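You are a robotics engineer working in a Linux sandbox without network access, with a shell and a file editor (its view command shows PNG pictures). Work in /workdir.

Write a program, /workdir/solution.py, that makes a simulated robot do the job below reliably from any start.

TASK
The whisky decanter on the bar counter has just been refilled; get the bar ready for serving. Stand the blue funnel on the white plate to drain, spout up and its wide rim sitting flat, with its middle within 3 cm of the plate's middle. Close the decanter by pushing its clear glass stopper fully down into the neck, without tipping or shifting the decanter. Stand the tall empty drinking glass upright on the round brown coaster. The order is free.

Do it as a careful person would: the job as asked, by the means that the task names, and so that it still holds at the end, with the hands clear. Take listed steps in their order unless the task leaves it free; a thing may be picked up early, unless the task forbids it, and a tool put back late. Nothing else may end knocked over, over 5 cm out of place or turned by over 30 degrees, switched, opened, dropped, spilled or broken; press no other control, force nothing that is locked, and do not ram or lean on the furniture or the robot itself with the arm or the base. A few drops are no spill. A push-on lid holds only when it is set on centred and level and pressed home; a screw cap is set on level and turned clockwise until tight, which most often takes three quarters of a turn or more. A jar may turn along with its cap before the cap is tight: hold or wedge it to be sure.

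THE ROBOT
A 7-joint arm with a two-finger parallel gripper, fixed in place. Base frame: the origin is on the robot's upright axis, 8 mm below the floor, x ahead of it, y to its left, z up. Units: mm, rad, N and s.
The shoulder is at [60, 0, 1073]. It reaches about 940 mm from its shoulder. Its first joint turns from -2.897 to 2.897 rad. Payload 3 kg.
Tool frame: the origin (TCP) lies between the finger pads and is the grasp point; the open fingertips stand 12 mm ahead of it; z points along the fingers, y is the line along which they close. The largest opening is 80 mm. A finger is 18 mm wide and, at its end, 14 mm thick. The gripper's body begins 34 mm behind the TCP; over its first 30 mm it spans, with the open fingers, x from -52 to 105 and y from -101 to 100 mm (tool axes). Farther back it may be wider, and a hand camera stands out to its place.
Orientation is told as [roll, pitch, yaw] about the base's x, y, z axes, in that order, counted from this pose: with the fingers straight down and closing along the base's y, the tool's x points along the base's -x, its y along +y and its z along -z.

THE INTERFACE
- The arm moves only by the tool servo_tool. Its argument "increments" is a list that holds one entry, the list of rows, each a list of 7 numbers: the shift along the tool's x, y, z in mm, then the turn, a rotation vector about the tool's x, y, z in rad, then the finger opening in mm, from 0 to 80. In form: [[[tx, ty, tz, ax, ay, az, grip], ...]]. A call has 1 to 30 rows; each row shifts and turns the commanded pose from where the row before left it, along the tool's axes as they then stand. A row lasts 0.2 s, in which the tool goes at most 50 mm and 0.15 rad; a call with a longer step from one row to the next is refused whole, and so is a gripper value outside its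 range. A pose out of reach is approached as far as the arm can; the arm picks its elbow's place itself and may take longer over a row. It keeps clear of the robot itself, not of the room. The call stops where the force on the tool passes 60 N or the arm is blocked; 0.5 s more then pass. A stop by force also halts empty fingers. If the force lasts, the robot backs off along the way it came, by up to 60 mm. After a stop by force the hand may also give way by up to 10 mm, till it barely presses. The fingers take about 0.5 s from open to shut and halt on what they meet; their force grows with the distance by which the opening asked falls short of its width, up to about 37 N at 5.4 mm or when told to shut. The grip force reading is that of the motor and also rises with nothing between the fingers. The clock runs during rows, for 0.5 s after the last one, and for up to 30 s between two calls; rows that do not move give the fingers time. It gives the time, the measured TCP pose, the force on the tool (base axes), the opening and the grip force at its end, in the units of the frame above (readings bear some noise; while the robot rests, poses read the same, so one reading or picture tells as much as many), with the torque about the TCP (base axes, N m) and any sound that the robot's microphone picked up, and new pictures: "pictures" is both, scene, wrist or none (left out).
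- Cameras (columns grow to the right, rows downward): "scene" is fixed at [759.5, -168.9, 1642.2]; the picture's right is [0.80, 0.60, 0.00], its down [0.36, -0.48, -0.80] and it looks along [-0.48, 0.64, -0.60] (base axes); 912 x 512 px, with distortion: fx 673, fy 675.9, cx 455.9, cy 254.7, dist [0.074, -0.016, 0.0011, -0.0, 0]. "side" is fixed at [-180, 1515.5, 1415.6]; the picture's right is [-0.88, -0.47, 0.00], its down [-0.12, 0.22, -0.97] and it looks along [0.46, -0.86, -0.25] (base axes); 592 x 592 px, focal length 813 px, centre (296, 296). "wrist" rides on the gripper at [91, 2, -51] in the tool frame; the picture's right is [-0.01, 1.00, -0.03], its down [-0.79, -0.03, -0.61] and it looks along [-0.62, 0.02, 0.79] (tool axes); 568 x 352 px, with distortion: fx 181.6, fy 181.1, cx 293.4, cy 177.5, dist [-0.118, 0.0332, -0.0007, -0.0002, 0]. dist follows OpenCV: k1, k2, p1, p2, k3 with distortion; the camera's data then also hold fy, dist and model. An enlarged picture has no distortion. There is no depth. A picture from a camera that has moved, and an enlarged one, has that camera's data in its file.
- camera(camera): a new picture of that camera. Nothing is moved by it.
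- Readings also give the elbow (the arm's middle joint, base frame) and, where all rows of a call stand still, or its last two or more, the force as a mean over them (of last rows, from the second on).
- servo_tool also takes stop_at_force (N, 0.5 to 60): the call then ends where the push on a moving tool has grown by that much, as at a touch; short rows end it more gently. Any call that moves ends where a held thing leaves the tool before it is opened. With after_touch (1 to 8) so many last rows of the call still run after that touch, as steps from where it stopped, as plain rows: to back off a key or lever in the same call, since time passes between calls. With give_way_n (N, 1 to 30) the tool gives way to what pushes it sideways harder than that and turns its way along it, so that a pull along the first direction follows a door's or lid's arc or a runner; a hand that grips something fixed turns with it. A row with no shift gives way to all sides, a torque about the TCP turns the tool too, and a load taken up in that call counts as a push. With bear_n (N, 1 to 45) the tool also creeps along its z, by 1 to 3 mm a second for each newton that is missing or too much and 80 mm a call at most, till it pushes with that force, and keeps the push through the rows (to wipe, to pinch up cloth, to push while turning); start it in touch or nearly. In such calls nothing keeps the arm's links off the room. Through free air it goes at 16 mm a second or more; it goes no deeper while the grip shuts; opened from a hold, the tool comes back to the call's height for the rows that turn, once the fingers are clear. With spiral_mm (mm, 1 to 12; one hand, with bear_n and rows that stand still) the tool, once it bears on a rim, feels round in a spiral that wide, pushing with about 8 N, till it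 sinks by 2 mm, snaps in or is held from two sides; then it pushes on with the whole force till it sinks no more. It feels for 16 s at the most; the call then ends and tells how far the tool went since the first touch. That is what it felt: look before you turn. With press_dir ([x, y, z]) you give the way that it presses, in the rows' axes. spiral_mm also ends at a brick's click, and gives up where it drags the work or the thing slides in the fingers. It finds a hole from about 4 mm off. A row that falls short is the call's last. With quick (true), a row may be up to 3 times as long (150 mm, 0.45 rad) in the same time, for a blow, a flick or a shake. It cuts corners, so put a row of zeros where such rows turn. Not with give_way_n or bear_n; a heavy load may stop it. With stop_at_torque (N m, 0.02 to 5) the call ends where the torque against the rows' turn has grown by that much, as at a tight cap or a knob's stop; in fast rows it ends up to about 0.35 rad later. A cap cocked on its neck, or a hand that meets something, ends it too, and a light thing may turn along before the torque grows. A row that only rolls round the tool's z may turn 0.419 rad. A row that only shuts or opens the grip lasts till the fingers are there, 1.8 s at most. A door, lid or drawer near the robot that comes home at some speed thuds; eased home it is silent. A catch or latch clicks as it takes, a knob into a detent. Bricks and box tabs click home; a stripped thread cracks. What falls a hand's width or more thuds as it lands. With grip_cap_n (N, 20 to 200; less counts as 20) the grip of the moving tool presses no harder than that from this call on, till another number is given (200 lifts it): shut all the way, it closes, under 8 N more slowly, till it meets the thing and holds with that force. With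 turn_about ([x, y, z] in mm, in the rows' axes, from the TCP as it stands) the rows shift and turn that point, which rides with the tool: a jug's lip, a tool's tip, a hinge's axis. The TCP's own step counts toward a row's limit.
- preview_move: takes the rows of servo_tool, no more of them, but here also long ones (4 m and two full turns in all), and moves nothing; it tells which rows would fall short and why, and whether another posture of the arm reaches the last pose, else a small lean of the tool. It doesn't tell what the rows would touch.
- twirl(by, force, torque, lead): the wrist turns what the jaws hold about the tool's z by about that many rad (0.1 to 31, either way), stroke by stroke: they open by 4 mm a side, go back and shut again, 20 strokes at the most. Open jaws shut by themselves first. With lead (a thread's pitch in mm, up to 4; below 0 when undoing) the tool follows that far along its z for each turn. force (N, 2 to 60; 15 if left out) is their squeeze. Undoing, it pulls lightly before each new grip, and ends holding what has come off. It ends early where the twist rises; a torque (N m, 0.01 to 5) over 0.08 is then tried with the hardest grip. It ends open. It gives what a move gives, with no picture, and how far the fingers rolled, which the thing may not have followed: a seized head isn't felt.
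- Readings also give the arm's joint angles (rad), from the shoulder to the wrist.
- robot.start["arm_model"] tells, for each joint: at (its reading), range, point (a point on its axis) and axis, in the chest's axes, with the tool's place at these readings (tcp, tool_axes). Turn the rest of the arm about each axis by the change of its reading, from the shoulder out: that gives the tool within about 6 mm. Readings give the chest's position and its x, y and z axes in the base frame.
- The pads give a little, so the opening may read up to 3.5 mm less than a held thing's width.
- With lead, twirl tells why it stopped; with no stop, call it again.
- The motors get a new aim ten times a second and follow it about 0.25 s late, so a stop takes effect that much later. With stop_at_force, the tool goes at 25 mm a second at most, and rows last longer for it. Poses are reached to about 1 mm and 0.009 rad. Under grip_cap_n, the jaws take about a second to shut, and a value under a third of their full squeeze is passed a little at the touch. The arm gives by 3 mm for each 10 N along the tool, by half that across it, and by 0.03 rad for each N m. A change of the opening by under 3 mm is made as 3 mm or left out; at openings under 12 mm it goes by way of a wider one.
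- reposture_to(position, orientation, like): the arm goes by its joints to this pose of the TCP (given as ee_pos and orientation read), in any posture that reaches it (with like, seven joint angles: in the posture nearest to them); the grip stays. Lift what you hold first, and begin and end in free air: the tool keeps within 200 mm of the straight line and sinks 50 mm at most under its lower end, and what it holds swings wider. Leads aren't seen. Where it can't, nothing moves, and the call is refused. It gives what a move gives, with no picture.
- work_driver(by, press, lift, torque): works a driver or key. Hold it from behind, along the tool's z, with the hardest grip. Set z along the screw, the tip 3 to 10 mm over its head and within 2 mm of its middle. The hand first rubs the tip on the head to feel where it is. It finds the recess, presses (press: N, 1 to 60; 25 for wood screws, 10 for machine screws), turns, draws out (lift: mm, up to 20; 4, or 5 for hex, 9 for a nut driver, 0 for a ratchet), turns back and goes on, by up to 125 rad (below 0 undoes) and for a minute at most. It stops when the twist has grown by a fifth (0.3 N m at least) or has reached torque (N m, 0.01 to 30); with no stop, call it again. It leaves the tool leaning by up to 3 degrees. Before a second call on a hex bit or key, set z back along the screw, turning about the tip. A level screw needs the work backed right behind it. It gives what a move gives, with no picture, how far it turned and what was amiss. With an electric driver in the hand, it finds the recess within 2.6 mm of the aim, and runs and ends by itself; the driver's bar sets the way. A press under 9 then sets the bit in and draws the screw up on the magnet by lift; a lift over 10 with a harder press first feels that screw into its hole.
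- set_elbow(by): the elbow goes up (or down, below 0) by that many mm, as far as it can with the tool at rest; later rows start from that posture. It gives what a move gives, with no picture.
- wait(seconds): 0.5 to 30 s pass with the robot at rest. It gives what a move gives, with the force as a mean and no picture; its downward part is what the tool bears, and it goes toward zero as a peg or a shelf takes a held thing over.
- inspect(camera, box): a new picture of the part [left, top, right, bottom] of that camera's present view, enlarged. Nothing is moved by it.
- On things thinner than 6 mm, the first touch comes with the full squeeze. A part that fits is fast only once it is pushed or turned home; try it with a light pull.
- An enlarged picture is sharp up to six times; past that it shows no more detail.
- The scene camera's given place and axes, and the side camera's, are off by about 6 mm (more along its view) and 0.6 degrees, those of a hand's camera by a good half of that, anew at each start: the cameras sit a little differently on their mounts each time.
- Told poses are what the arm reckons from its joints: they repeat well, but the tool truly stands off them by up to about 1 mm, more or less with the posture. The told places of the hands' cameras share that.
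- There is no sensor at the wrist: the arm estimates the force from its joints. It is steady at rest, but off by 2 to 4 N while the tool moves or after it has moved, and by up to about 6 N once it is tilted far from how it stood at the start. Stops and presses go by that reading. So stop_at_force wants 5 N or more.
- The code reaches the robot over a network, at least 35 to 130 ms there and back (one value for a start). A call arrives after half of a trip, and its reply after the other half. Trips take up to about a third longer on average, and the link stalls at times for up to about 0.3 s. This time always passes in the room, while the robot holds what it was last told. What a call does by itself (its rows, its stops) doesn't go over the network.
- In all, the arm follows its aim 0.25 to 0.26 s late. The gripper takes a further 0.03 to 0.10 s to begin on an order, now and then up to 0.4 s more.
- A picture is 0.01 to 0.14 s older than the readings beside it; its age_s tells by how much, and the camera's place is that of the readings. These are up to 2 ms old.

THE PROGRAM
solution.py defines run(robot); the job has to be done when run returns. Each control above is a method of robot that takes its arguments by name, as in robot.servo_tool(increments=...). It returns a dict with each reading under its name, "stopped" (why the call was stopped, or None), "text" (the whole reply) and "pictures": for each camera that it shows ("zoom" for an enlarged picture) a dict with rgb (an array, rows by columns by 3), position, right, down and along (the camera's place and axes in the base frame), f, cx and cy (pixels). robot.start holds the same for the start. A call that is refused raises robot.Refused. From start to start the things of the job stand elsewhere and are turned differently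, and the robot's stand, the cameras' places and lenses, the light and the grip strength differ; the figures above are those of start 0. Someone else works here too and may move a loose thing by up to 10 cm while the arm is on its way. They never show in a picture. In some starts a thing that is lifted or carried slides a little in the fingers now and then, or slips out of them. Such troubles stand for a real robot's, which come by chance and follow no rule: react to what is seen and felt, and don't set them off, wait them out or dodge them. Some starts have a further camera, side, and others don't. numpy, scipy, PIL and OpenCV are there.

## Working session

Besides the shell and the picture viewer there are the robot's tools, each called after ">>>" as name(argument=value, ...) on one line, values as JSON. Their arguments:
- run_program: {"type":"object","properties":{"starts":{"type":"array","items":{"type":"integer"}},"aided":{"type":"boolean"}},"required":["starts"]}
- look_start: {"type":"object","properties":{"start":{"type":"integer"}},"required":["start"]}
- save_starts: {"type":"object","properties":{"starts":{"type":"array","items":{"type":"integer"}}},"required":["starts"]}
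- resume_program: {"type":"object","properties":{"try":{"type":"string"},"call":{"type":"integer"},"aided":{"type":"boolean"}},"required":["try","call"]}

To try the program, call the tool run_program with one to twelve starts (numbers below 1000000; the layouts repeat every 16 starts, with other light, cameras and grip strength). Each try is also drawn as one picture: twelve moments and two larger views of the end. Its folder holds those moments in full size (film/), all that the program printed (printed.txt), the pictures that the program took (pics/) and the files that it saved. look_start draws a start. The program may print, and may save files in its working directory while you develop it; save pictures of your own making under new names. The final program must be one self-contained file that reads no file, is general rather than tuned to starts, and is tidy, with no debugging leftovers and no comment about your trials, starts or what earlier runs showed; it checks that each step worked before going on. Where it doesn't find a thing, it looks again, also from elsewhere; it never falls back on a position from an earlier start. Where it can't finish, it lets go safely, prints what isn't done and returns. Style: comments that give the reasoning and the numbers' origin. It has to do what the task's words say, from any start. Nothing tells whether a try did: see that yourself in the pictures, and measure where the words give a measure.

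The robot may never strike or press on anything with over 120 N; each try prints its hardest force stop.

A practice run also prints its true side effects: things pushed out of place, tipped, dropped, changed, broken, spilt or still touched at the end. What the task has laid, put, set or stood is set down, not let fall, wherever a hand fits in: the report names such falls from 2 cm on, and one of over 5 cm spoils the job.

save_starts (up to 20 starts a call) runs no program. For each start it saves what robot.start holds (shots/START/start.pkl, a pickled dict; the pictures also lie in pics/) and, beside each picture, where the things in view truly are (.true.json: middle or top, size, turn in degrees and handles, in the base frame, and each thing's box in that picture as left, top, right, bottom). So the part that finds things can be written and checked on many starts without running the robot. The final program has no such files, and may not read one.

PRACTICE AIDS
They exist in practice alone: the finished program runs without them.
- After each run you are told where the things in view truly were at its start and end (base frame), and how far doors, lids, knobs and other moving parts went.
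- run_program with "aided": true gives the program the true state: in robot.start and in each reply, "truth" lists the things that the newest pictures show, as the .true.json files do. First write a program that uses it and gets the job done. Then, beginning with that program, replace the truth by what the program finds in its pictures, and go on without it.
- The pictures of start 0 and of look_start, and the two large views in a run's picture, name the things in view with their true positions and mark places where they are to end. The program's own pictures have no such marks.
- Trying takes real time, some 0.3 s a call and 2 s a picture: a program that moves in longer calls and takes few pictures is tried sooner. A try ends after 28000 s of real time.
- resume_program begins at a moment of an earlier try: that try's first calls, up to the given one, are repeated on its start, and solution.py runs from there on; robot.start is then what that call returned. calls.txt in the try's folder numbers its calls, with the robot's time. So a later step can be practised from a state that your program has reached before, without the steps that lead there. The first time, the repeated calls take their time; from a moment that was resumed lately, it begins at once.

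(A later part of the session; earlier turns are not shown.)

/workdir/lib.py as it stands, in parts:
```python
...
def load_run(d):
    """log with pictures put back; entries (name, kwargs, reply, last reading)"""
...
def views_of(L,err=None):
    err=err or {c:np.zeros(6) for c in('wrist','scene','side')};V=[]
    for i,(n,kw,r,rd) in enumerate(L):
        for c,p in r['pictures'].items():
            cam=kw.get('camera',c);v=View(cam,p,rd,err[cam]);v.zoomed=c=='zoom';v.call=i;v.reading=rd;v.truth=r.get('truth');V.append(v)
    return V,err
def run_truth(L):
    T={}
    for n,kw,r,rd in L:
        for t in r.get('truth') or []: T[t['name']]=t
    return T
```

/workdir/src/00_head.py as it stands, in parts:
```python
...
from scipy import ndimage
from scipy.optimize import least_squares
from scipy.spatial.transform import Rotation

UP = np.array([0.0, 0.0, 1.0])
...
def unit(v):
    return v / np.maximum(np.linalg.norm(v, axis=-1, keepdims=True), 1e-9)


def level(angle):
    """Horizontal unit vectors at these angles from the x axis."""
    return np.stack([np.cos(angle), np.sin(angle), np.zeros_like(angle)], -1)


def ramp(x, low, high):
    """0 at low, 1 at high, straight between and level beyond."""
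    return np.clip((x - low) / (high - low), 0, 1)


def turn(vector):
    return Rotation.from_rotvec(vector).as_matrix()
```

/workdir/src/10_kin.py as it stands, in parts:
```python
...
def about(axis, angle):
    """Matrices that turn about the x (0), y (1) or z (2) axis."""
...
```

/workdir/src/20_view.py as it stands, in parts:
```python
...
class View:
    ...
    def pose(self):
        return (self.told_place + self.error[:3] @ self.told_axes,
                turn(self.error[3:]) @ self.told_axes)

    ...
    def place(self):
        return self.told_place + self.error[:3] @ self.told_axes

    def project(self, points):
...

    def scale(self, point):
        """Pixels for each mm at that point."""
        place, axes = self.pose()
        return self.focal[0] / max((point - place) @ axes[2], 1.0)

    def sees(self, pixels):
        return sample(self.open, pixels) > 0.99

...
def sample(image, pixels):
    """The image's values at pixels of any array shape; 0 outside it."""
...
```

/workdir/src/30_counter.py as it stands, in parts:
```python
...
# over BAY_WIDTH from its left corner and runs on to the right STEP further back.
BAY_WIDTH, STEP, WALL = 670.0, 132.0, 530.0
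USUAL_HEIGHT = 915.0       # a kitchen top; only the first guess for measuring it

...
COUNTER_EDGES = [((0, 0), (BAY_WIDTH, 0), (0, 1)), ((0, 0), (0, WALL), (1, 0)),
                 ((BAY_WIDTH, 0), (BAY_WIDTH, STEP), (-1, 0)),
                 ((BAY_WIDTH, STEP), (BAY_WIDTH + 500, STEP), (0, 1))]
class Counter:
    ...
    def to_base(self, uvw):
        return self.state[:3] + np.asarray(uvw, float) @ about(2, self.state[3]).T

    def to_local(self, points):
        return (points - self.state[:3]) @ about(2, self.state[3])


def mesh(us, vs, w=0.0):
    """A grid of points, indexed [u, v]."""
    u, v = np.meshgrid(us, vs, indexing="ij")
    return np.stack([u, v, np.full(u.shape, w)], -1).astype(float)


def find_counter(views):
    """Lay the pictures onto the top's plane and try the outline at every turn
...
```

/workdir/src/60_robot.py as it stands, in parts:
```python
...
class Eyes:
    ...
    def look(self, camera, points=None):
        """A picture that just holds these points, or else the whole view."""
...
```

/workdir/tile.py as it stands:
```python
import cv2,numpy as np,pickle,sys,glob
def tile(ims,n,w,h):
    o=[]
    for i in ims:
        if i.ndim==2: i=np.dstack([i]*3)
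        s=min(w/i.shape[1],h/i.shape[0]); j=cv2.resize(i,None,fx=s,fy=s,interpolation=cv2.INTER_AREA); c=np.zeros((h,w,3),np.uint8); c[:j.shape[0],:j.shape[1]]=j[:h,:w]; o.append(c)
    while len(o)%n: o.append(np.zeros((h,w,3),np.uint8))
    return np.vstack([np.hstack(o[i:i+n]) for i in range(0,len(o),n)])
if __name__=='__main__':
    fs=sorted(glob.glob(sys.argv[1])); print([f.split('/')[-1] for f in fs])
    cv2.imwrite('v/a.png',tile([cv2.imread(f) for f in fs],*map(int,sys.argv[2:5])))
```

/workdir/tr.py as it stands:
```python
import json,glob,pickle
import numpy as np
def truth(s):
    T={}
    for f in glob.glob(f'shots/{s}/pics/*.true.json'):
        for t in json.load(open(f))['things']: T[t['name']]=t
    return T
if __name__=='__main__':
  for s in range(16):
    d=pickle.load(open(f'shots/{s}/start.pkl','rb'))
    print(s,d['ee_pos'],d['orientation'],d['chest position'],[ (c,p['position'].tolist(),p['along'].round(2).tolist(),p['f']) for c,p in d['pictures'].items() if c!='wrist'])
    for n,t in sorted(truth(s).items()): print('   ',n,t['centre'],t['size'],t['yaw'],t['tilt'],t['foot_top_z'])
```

View /workdir/v/a.png

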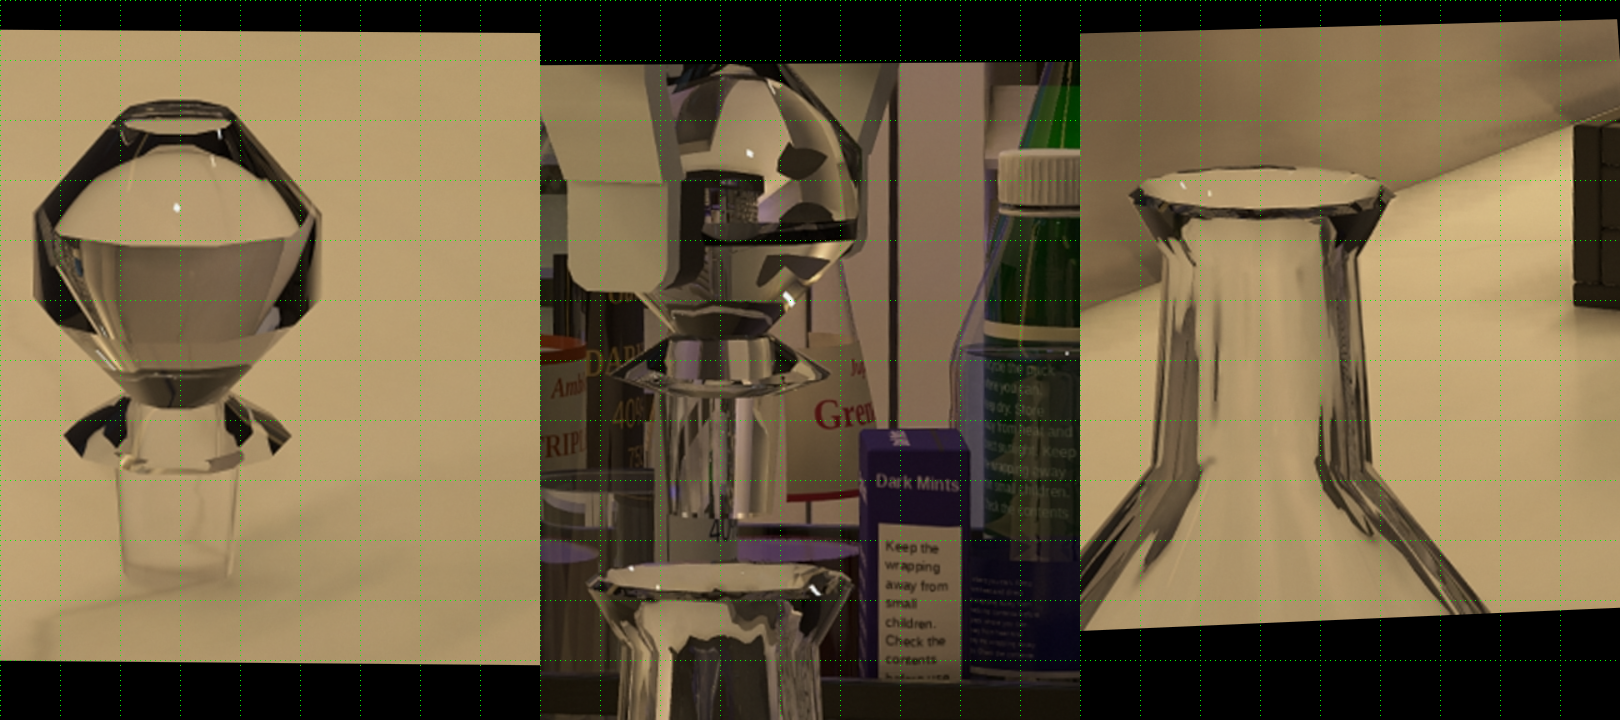

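```bash
cd /workdir; python3 - <<'E'
s=open('src/20_view.py').read()
s=s.replace('''    def scale(self, point):''','''    def rays(self, pixels):
        """The directions in which these pixels look."""
        matrix = np.array([[self.focal[0], 0, self.centre[0]],
                           [0, self.focal[1], self.centre[1]], [0, 0, 1]])
        flat = cv2.undistortPointsIter(pixels.reshape(-1, 1, 2).astype(float), matrix, self.dist,
                                       None, None, (cv2.TERM_CRITERIA_COUNT, 20, 0))[:, 0]
        return (np.c_[flat, np.ones(len(flat))] @ self.pose()[1]).reshape(pixels.shape[:-1] + (3,))

    def scale(self, point):''')
open('src/20_view.py','w').write(s)
s=open('src/00_head.py').read().replace("from scipy.optimize import least_squares\n","")
open('src/00_head.py','w').write(s)
s=open('src/30_counter.py').read()
s=s.replace('''BAY_WIDTH, STEP, WALL = 670.0, 132.0, 530.0
''','''# The wall steps back too, at the right end of the cabinet that hangs over the bay.
BAY_WIDTH, STEP, WALL, FAR_WALL = 670.0, 132.0, 530.0, 595.0
CABINET_WIDTH, CABINET_FRONT, CABINET_UNDERSIDE = 640.0, 198.0, 435.0
''')
s+='''def backdrop(view, counter):
    """What the bare furniture would look like.  Sets view.tint, the picture's
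    log colour less that of top or wall, and view.backed, 1 where one of those
    two light, plain surfaces lies behind the pixel."""
    shrink = 4
    small = view.log[shrink // 2::shrink, shrink // 2::shrink]
    pixels = np.indices(small.shape[:2])[::-1].transpose(1, 2, 0) * shrink + shrink // 2
    eye = counter.to_local(view.place)
    rays = view.rays(pixels) @ about(2, counter.state[3])

    def meet(axis, value):
        along = (value - eye[axis]) / (rays[..., axis] + 1e-12)
        return np.moveaxis(eye + np.where(along > 0, along, np.nan)[..., None] * rays, -1, 0)

    u, v, _ = meet(2, 0)
    top = ((u > 6) & (u < 1400) & (v > np.where(u < BAY_WIDTH - 6, 6, STEP + 6))
           & (v < np.where(u < CABINET_WIDTH, WALL, FAR_WALL)))
    u, _, w = meet(1, WALL)
    wall = (u > 6) & (u < CABINET_WIDTH) & (w > 0) & (w < CABINET_UNDERSIDE)
    u, _, w = meet(1, FAR_WALL)
    far_wall = (u > CABINET_WIDTH) & (u < 1400) & (w > 0) & (w < CABINET_UNDERSIDE)
    u, v, _ = meet(2, CABINET_UNDERSIDE)
    hidden = (u > -20) & (u < CABINET_WIDTH + 20) & (v > CABINET_FRONT - 20) & (eye[2] > CABINET_UNDERSIDE)

    plain = np.zeros_like(small) + (np.median(small[top], 0) if top.any() else 0)
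    backed = np.zeros(top.shape, np.float32)
    for surface in (far_wall & ~hidden, top & ~hidden, wall & ~hidden):
        if surface.sum() > 30:
            # Smooth ever more finely, leaving out what stands out from the last round.
            guess = np.median(small[surface], 0)
            for width, tolerance in ((20, 0.35), (10, 0.2), (7, 0.13), (7, 0.1)):
                weight = (surface * np.exp(-(contrast(small - guess) / tolerance) ** 2)
                          + 1e-4 * surface + 1e-12).astype(np.float32)
                guess = (cv2.GaussianBlur(small * weight[..., None], (0, 0), width)
                         / cv2.GaussianBlur(weight, (0, 0), width)[..., None])
            plain[surface], backed[surface] = guess[surface], 1

    def full(image):
        return cv2.resize(image.astype(np.float32), tuple(view.size))

    view.tint, view.backed = view.log - full(plain), full(backed)
    view.open = view.open * (full(hidden) == 0)


def contrast(tint):
    """How much a colour stands out.  Shade changes brightness but hardly hue."""
    grey = tint.mean(-1, keepdims=True)
    return np.hypot(grey[..., 0], 2 * np.linalg.norm(tint - grey, axis=-1))


'''
open('src/30_counter.py','w').write(s)
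E
cat > t5.py <<'E'
from lib import *
out=[]
for s in [51,59,52]:
    L=load_run(f'runs/007_start{s}');V,err=views_of(L)
    C,_=find_counter([v for v in V if not v.zoomed and v.camera!='side'])
    Z=[v for v in V if v.zoomed]
    for v in Z[1],Z[6]:
        t=time.time();backdrop(v,C);print(time.time()-t)
        k=int(10*v.scale(C.to_base([350,250,50])))|1
        bh=cv2.morphologyEx(v.grey,cv2.MORPH_BLACKHAT,cv2.getStructuringElement(cv2.MORPH_ELLIPSE,(k+2,k+2)))
        f=np.dstack([ramp(contrast(v.tint),0,0.6)]*3);f[...,0]=np.where(v.backed*v.open>0.5,f[...,0],0.6)
        out+=[v.rgb[...,::-1],(f*255).astype(np.uint8),(ramp(bh,0,0.3)*255).astype(np.uint8)]
cv2.imwrite('v/a.png',tile(out,3,480,297))
E
python3 t5.py | head -1
```

```text
0.05607151985168457
```

View /workdir/v/a.png

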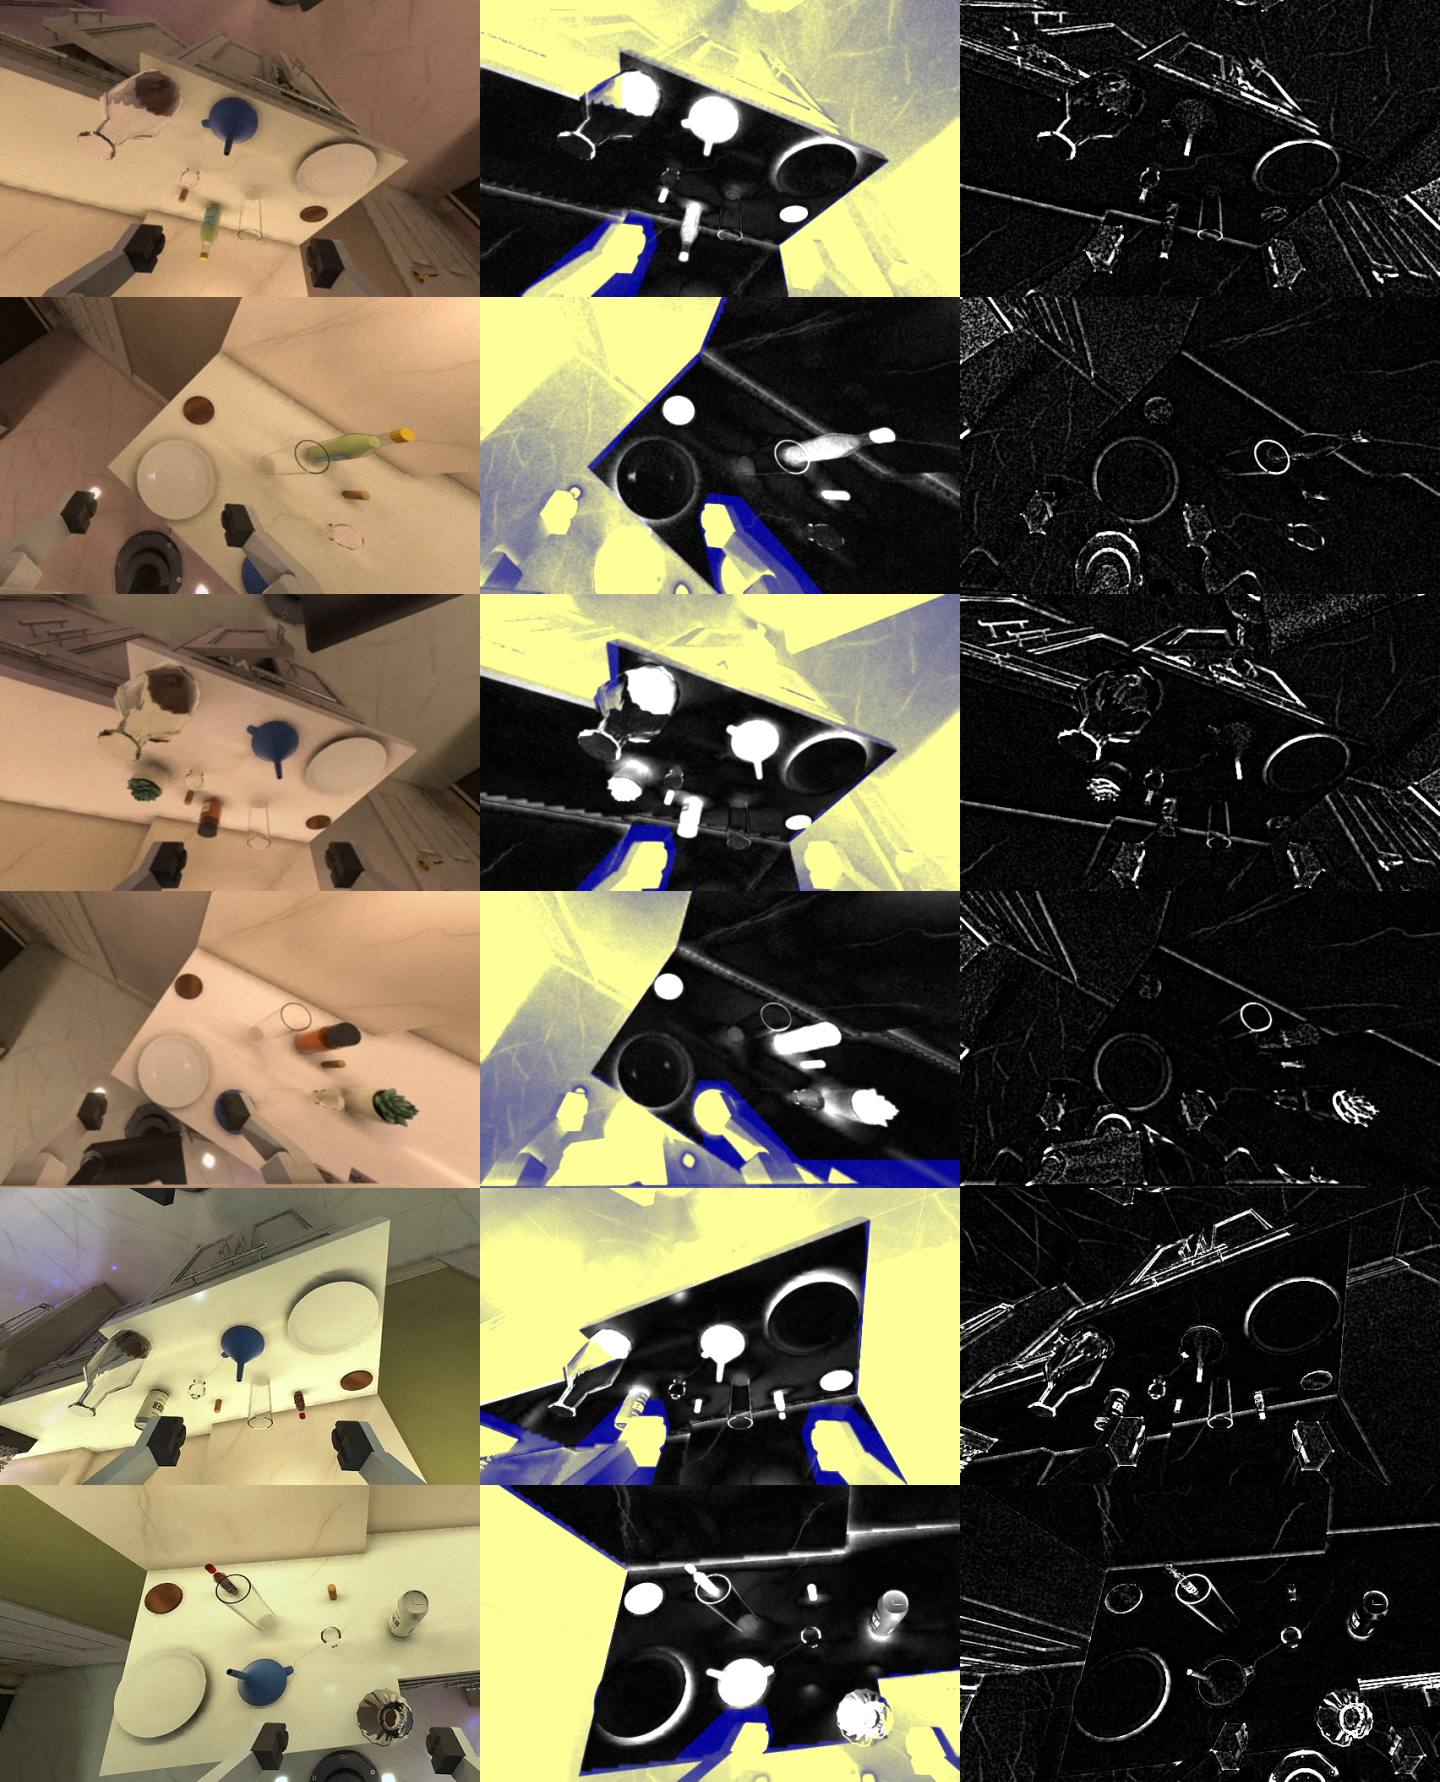

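```bash
cd /workdir; cat > src/40_things.py <<'E'
# ---------------------------------------------------------------- the things

# Profiles as (radius, height) from foot to top, read off enlarged pictures and
# split into convex parts.  The outline fit corrects each thing's size.
PROFILES = {
    "funnel": [[(57.3, 0), (57.3, 6), (55, 7), (8.5, 72)], [(8.5, 72), (5.8, 125)]],
    "coaster": [[(47.8, 0), (47.8, 7)]],
    "plate": [[(60, 0), (99, 18)]],
    "glass": [[(28.5, 0), (32, 145)]],
    "decanter": [[(40, 0), (45, 10), (45, 122), (18, 160)], [(18, 160), (16.5, 196)],
                 [(16.5, 196), (22, 204.5), (20, 207)]],
    "stopper": [[(9.3, 0), (10.3, 22)], [(19, 22), (9.5, 29)],
                [(9.5, 29), (24, 45), (24, 59), (9, 76)]],
}
BALL_HEIGHT, BALL_RADIUS, PLUG_LENGTH = 52.0, 23.0, 22.0     # the stopper's
RIM_RADIUS = 31.0                                            # mid-wall of the glass


def ring(radius, height, count=24, start=0.0):
    return radius * level(start + 2 * np.pi * np.arange(count) / count) + height * UP


class Thing:
    """One thing of the job.  Its state is x, y, its foot's height over the top,
    its turn (which only the eight-sided stopper shows), and its relative size."""

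    def __init__(self, name, counter, place, lift=0.0):
        self.name, self.counter = name, counter
        self.state = np.array([place[0], place[1], lift, 0.0, 1.0])

    @property
    def foot(self):
        return self.state[:3] + self.counter.height * UP

    @property
    def height(self):
        return PROFILES[self.name][-1][-1][1] * self.state[4]

    @property
    def top(self):
        return self.foot + self.height * UP

    def to_base(self, local):
        return self.foot + self.state[4] * np.asarray(local) @ about(2, self.state[3]).T

    def parts(self):
        """The corners of each convex part, in the thing's own frame."""
        sides = 8 if self.name == "stopper" else 48
        return [np.vstack([ring(r, h, sides) for r, h in part]) for part in PROFILES[self.name]]

    def outline(self, view):
        """Points (own frame) on the lines that show well in this view, and the
        outward normals of those lines in the picture."""
        parts = {"glass": [ring(RIM_RADIUS, 145, 48)], "plate": [ring(99, 18, 48)],
                 "funnel": self.parts()}.get(self.name, self.parts()[-1:])
        hulls = []
        for corners in parts:
            pixels = view.project(self.to_base(corners)).astype(np.float32)
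            order = cv2.convexHull(pixels, returnPoints=False)[:, 0]
            hulls.append((corners[order], pixels[order]))
        points, normals = [], []
        for corners, pixels in hulls:
            sides = np.roll(pixels, -1, 0) - pixels
            run = np.r_[0, np.cumsum(np.linalg.norm(sides, axis=1))]
            at = np.interp((np.arange(64) + 0.5) / 64 * run[-1], run, np.arange(len(run)))
            i, share = np.minimum(at.astype(int), len(sides) - 1), (at % 1)[:, None]
            free = [all(cv2.pointPolygonTest(other, p.tolist(), True) < -2
                        for _, other in hulls if other is not pixels)
                    for p in pixels[i] + share * sides[i]]
            points.append((corners[i] + share * (np.roll(corners, -1, 0) - corners)[i])[free])
            normals.append((unit(sides[i])[:, ::-1] * (1, -1))[free])
        return np.vstack(points), np.vstack(normals)


# ---------------------------------------------------------------- finding them

def prepare(view, counter, point):
    """Adds the maps, each from 0 to 1, by which things near point are known."""
    backdrop(view, counter)
    red, green, blue = np.moveaxis(view.tint, -1, 0)
    view.blue = ramp(blue - red, 0.4, 0.8) * ramp(blue - green, 0.15, 0.35)
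    view.brown = ramp(-green, 0.35, 0.7) * ramp(red - green, -0.05, 0.12)
    view.solid = ramp(contrast(view.tint), 0.25, 0.6)
    # Clear glass shows only as thin dark lines, where it mirrors the dim room.
    width = max(int(10 * view.scale(point)), 4) | 1
    dip = cv2.morphologyEx(view.grey, cv2.MORPH_BLACKHAT, disc(min(width, 41)))
    view.lines = cv2.GaussianBlur(ramp(dip, 0.04, 0.25), (0, 0), min(1.3 * view.scale(point), 9))
    return view


def disc(width):
    return cv2.getStructuringElement(cv2.MORPH_ELLIPSE, (width, width))


def likeness(name, view, feet):
    """How much this view looks as if the thing stood at each of the feet."""
    def at(image, offsets):
        return sample(image, view.project(feet[:, None] + offsets))

    def mean(image, *offsets):
        return np.mean([at(image, each).mean(1) for each in offsets], 0)

    def axis(*heights):
        return np.outer(heights, UP)

    sight = unit(feet + BALL_HEIGHT * UP - view.place)
    side = unit(np.cross(sight, UP))[:, None]

    def flanks(radius, *heights):
        return np.concatenate([axis(*heights) + radius * side, axis(*heights) - radius * side], 1)

    def round_ball(radius):
        x, y, _ = ring(radius, 0, 20).T[..., None]
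        return BALL_HEIGHT * UP + x * side + y * np.cross(side, sight[:, None])

    if name == "funnel":
        return (mean(view.blue, ring(48, 6, 12), axis(60, 80, 95, 110))
                - mean(view.blue, ring(70, 0, 12), flanks(24, 110, 125)))
    if name == "coaster":
        return mean(view.brown, ring(41, 7, 12), ring(20, 7, 5)) - mean(view.brown, ring(59, 3, 12))
    if name == "plate":
        inner, rim, outer = (at(view.grey, ring(r, 18, 20)) for r in (78, 92, 106))
        return (ramp(abs(rim - outer), 0.02, 0.15) - ramp(abs(rim - inner), 0.05, 0.25)).mean(1)
    if name == "glass":
        rim = at(view.lines, ring(RIM_RADIUS, 145, 20)) - at(view.lines, ring(RIM_RADIUS - 9, 145, 20))
        return (ramp(rim, 0, 0.4).mean(1) - 0.5 * mean(view.lines, ring(RIM_RADIUS + 9, 145, 10))
                - 0.5 * mean(view.solid, axis(40, 70, 100)))
    if name == "decanter":
        whisky = mean(view.brown, ring(22, 22, 8)) - mean(view.brown, flanks(54, 10, 25))
        neck = mean(view.lines, ring(20.5, 205, 12), flanks(15.5, 168, 180, 192))
        return 0.4 * whisky + neck - 0.5 * mean(view.lines, flanks(27, 185, 195, 205))
    edge = ramp(at(view.lines, round_ball(BALL_RADIUS - 1)), 0, 0.5).mean(1)
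    return (edge - 1.5 * mean(view.lines, round_ball(BALL_RADIUS + 9))
            - 0.5 * mean(view.solid, round_ball(10)[:, ::4]))


def search(name, views, counter, near=None, span=130.0, lift=0.0):
    """The best place for the thing, on the whole bay or within span of near,
    and its score.  The worst third of the views is left out: there it may be
    hidden by, or seen against, another thing."""
    if near is None:
        low, high = (0, 0), (BAY_WIDTH + 250, FAR_WALL - 20)
    else:
        low, high = counter.to_local(near)[:2] - span, counter.to_local(near)[:2] + span
    telling = {"glass": 145, "decanter": 200, "stopper": BALL_HEIGHT}.get(name, 10) * UP

    def scores(feet):
        table = np.array([np.where(view.sees(view.project(feet + telling)),
                                   likeness(name, view, feet), -9) for view in views])
        count = np.maximum(np.ceil((table > -9).sum(0) * 2 / 3), np.ceil(len(views) / 3))
        ranked = np.maximum(-np.sort(-table, 0), 0)
        return (ranked * (np.arange(len(views))[:, None] < count)).sum(0) / count

    step = 5.0 if name in ("glass", "decanter", "stopper") else 8.0
    feet = counter.to_base(mesh(*map(np.arange, low, high, (step, step)), lift)).reshape(-1, 3)
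    fine = mesh(*[np.linspace(-0.4, 0.4, 5) * step] * 2).reshape(-1, 3)
    feet = (feet[np.argsort(-scores(feet))[:20], None] + fine).reshape(-1, 3)
    score = scores(feet)
    return Thing(name, counter, feet[score.argmax()], lift), score.max()


# ---------------------------------------------------------------- measuring them

def counter_outline(counter, view):
    """Like Thing.outline, for the front and left edges of the top."""
    points, normals = [], []
    for start, end, inward in COUNTER_EDGES[:2]:
        line = np.linspace((*start, 0), (*end, 0), 40)
        pixels = view.project(counter.to_base(line))
        normal = unit(np.gradient(pixels, axis=0))[:, ::-1] * (1, -1)
        inside = view.project(counter.to_base(line + (*inward, 0))) - pixels
        points.append(line[1:-1])
        normals.append((-normal * np.sign((normal * inside).sum(1, keepdims=True)))[1:-1])
    return np.vstack(points), np.vstack(normals)


def trace(model, view, reach):
    """Follows the model's outline in the view, up to reach mm to either side.
    Gives the outline's points, their normals, the pixels where the picture has
    them, and how clear each of these is (0 to 1)."""
    name = getattr(model, "name", "counter")
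    points, normals = counter_outline(model, view) if name == "counter" else model.outline(view)
    places = model.to_base(points)
    pixels, scale = view.project(places), min(view.scale(places.mean(0)), 12)
    step = 0.5
    span = max(reach * scale, 1.5)
    offsets = step * np.arange(-int(span / step) - 8, int(span / step) + 9)
    across = pixels[:, None] + offsets[:, None] * normals[:, None]
    along = normals[:, None, ::-1] * (1, -1)
    rgb = np.mean([sample(view.rgb, across + k * along) for k in (-1.5, -0.5, 0.5, 1.5)], 0) + 8.0
    light = rgb.mean(2).max(1, keepdims=True)
    profile = (rgb[..., 0] - rgb[..., 2] if name == "funnel" else rgb.mean(2)) / light
    if name == "glass":         # a dark line as wide as the 2 mm wall
        blur = max(1.0 * scale, 1.0) / step
        response = 3 * blur**2 * ndimage.gaussian_filter1d(profile, blur, order=2)
    else:                       # a step to lighter, or less blue, outside
        response = 4 / step * ndimage.gaussian_filter1d(profile, 0.8 / step, order=1)
        response = {"counter": -response, "plate": 2 * abs(response)}.get(name, response)
    peak = (response > np.roll(response, 1, 1)) & (response >= np.roll(response, -1, 1))
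    appeal = np.sqrt(response.clip(0)) * peak * (abs(offsets) <= span) * (1 - 0.4 * (offsets / span) ** 2)
    best = appeal.argmax(1).clip(1, len(offsets) - 2)
    before, top, after = (response[np.arange(len(best)), best + k] for k in (-1, 0, 1))
    shift = offsets[best] + step * (0.5 * (before - after) / (before - 2 * top + after - 1e-9)).clip(-1, 1)
    clear = ramp(top, 0.04, 0.25) * (appeal.max(1) > 0) * view.sees(across).all(1)
    return points, normals, pixels + shift[:, None] * normals, clear


def adjust(models, views, unknowns, reaches):
    """Fits the models' outlines to the views.  Each unknown is (array, doubt):
    the array is changed in place, and doubt tells how far off each of its
    entries may be at the outset (0: not at all).  Gives, for each model, the
    share of its outline that the pictures bear out."""
    free = [(array, i, doubt[i]) for array, doubt in unknowns for i in np.flatnonzero(doubt)]
    moved = np.zeros(len(free))                 # so far, in units of doubt
    for reach in reaches:
        traces = [(model, view, *trace(model, view, reach)) for model in models for view in views]
        traces = [t for t in traces if np.count_nonzero(t[-1]) >= 8]
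        if not traces:
            return [0.0] * len(models)
        scales = [min(view.scale(model.to_base(points).mean(0)), 12) for model, view, points, *_ in traces]

        def misses():
            return np.concatenate([((view.project(model.to_base(points)) - found) * normals).sum(1) / scale
                                   for (model, view, points, normals, found, _), scale in zip(traces, scales)])

        miss, slopes = misses(), []
        for array, i, doubt in free:
            array[i] += 0.01 * doubt
            slopes.append((misses() - miss) / 0.01)
            array[i] -= 0.01 * doubt
        slopes = np.array(slopes).T
        # Half a pixel plus the profiles' own error; neighbours along a line err alike.
        noise = np.concatenate([np.full(len(t[2]), 0.4 + 0.5 / scale) for t, scale in zip(traces, scales)])
        clear = np.concatenate([t[-1] for t in traces])
        change = np.zeros(len(free))
        for tolerance in np.geomspace(reach, reach / 5, 8):
            weight = 0.25 * clear / noise**2 / (1 + ((miss + slopes @ change) / np.maximum(tolerance, noise)) ** 2) ** 2
            change = -np.linalg.solve(slopes.T @ (weight[:, None] * slopes) + np.eye(len(free)),
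                                      slopes.T @ (weight * miss) + moved)
        for (array, i, doubt), amount in zip(free, change):
            array[i] += amount * doubt
        moved += change
    owner = np.concatenate([np.full(len(t[2]), models.index(t[0])) for t in traces])
    borne = (clear > 0) & (abs(miss + slopes @ change) < 1.5 * noise)
    return [borne[owner == k].mean() if k in owner else 0.0 for k in range(len(models))]


# Mounting errors as the robot's description gives them: shift, then turn.
CAMERA_DOUBT = {"wrist": (3, 3, 5, 0.007, 0.007, 0.007), "scene": (6, 6, 12, 0.011, 0.011, 0.011),
                "side": (6, 6, 12, 0.011, 0.011, 0.011)}


E
cat > t6.py <<'E'
from lib import *
NAMES={'funnel':'funnel','plate':'side plate','decanter':'crystal decanter','glass':'highball glass','coaster':'coaster','stopper':'decanter stopper'}
def overlay(v,models):
    im=v.rgb[...,::-1].copy()
    for m in models:
        p,n,f,c=trace(m,v,2)
        for a,w in zip(v.project(m.to_base(p)),c): cv2.circle(im,a.round().clip(-99,9999).astype(int),0,(0,255,0) if w>0 else (0,0,255),1)
    return im
def perceive(d):
    L=load_run(d);V,err=views_of(L);T=run_truth(L);t0=time.time()
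    C,_=find_counter([v for v in V if not v.zoomed and v.camera!='side'])
    Z=[v for v in V if v.zoomed]
    W=[v for v in Z if v.camera=='wrist']
    adjust([C],W,[(C.state,(20,20,15,0.05))],(30,15,6))
    mid=C.to_base([350,250,50])
    for v in Z: prepare(v,C,mid)
    th={};sc={}
    for n in('funnel','coaster'): th[n],sc[n]=search(n,W,C)
    M=[C,*th.values()]
    U=[(C.state,(10,10,10,0.03))]+[(t.state,(10,10,0,0,0.03)) for t in th.values()]
    adjust(M,W,U+[(err['wrist'],CAMERA_DOUBT['wrist'])],(10,5,3,2))
    for v in Z:
        if v.camera!='wrist': adjust(M,[v],[(v.error,CAMERA_DOUBT[v.camera])],(35,20,10,5,3))
    for v in Z: prepare(v,C,mid)
    for n in('plate','glass','decanter','stopper'): th[n],sc[n]=search(n,Z,C)
    sh={n:adjust([t],W,[(t.state,(4,4,0,0.3,0.02))],(5,3,2))[0] for n,t in th.items()}
    return L,Z,err,T,C,th,sc,sh,time.time()-t0
if __name__=='__main__':
  for d in sys.argv[1:]:
    L,Z,err,T,C,th,sc,sh,dt=perceive(d)
    s=f"{d[-7:]} dz {C.height-T['funnel']['foot_top_z'][0]:.1f} "
    for n,t in th.items():
        tt=T.get(NAMES[n]);c=np.array(tt['centre'][:2]) if tt else np.zeros(2)
        if n=='funnel': c=c-10*level(np.radians(tt['yaw']))[:2]
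        e=t.foot[:2]-c
        s+=f"| {n[:2]} {e[0]:.1f},{e[1]:.1f} {sc[n]:.2f} {sh[n]:.2f} s{t.state[4]:.3f} "
    print(s,round(dt),err['wrist'][:3].round(1))
E
python3 t6.py runs/007*
```

```text
start48 dz -1.4 | fu 0.3,0.9 0.70 0.79 s0.987 | co -1.2,-0.2 0.85 0.80 s0.968 | pl 1.0,1.3 0.75 0.80 s1.012 | gl -0.5,0.9 0.79 0.77 s0.995 | de -0.2,0.8 0.89 0.71 s1.007 | st -0.7,0.7 0.61 0.66 s1.015  4 [ 0.2 -0.9 -4.2]
start49 dz -0.0 | fu 1.0,0.7 0.64 0.91 s0.982 | co 1.0,1.2 1.00 1.00 s0.968 | pl 0.2,1.1 0.65 0.85 s1.006 | gl 0.8,1.1 0.77 0.75 s1.001 | de 1.3,0.4 0.85 0.79 s1.002 | st 1.3,0.9 0.59 0.80 s1.024  4 [ 2.1 -4.9 -1.6]
start50 dz -1.7 | fu 1.8,-0.7 0.61 0.78 s0.987 | co 1.7,-0.5 1.00 0.97 s0.978 | pl 1.9,1.0 0.75 0.85 s1.013 | gl 1.3,-0.5 0.78 0.79 s1.004 | de 0.8,-0.7 0.88 0.78 s1.003 | st 1.3,-1.1 0.54 0.75 s1.016  4 [ 0.3 -2.2  1.8]
start51 dz 0.3 | fu 1.0,-1.2 0.77 0.85 s0.985 | co 2.2,0.2 0.99 1.00 s0.976 | pl 1.5,0.6 0.69 0.85 s1.012 | gl 2.0,-0.1 0.76 0.78 s1.009 | de 0.8,-2.0 0.78 0.77 s1.006 | st 1.8,-1.6 0.56 0.67 s1.025  4 [ 3.2 -1.6 -2.4]
start52 dz -0.8 | fu -0.4,0.2 0.68 0.96 s0.989 | co -0.0,0.6 0.95 0.97 s0.979 | pl 0.3,1.5 0.80 0.83 s1.010 | gl -0.5,0.3 0.76 0.75 s1.001 | de -0.2,0.4 0.90 0.83 s1.004 | st 0.3,0.5 0.68 0.78 s1.014  4 [-1.1 -2.  -1.1]
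start53 dz -1.0 | fu -0.2,0.9 0.82 0.79 s0.989 | co 0.1,1.4 0.88 0.92 s0.977 | pl 1.4,1.6 0.71 0.73 s1.009 | gl -0.1,0.2 0.82 0.74 s1.001 | de -0.1,0.5 0.84 0.76 s1.008 | st 0.0,1.2 0.67 0.79 s1.017  4 [ 0.5 -1.3 -0.6]
start54 dz -0.6 | fu -0.6,0.5 0.61 0.83 s0.981 | co -1.7,-0.1 0.92 0.81 s0.964 | pl -0.4,1.0 0.68 0.84 s1.005 | gl -0.6,0.7 0.82 0.78 s0.998 | de -0.5,0.5 0.91 0.86 s1.001 | st -0.4,1.4 0.60 0.68 s1.014  4 [ 1.3 -2.5 -2.3]
start55 dz 0.4 | fu 0.3,0.4 0.65 0.88 s0.981 | co 1.3,-0.0 0.97 0.96 s0.970 | pl 1.5,0.8 0.65 0.78 s1.010 | gl 0.2,0.1 0.81 0.80 s1.000 | de 0.6,-0.4 0.89 0.66 s0.999 | st -0.1,-0.6 0.41 0.63 s1.021  4 [ 3.7 -0.2  0.2]
start56 dz 1.3 | fu -1.1,-0.1 0.73 0.73 s0.979 | co -1.4,-0.4 0.97 0.87 s0.969 | pl -1.0,0.1 0.83 0.81 s1.008 | gl -2.0,0.1 0.80 0.74 s0.999 | de -1.2,-0.2 0.78 0.88 s1.001 | st -1.3,0.1 0.55 0.74 s1.007  4 [-0.6  1.  -6.6]
start57 dz -0.0 | fu 1.1,-0.9 0.80 0.80 s0.981 | co 2.3,-0.1 0.94 0.84 s0.969 | pl 2.5,1.2 0.78 0.76 s1.016 | gl 0.7,-0.6 0.80 0.76 s0.998 | de 0.5,0.1 0.80 0.66 s0.999 | st 0.4,-0.6 0.54 0.68 s1.011  4 [2.6 3.2 1.5]
start58 dz 2.2 | fu -0.9,-0.5 0.50 0.86 s0.981 | co -1.7,-0.8 1.00 0.97 s0.970 | pl -0.8,1.1 0.82 0.85 s1.010 | gl -0.8,-1.1 0.84 0.76 s0.999 | de -0.8,-0.0 0.78 0.69 s0.995 | st -1.4,-0.2 0.64 0.74 s1.011  4 [-1.6  1.9 -4.6]
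start59 dz -0.0 | fu 0.1,-0.3 0.55 0.97 s0.978 | co -0.0,-1.1 0.98 0.97 s0.961 | pl 0.4,0.2 0.68 0.77 s1.011 | gl -0.1,-0.1 0.74 0.73 s1.002 | de 0.2,-0.4 0.80 0.83 s1.003 | st 0.5,-0.8 0.42 0.61 s1.007  4 [ 0.3 -1.   2.1]
```

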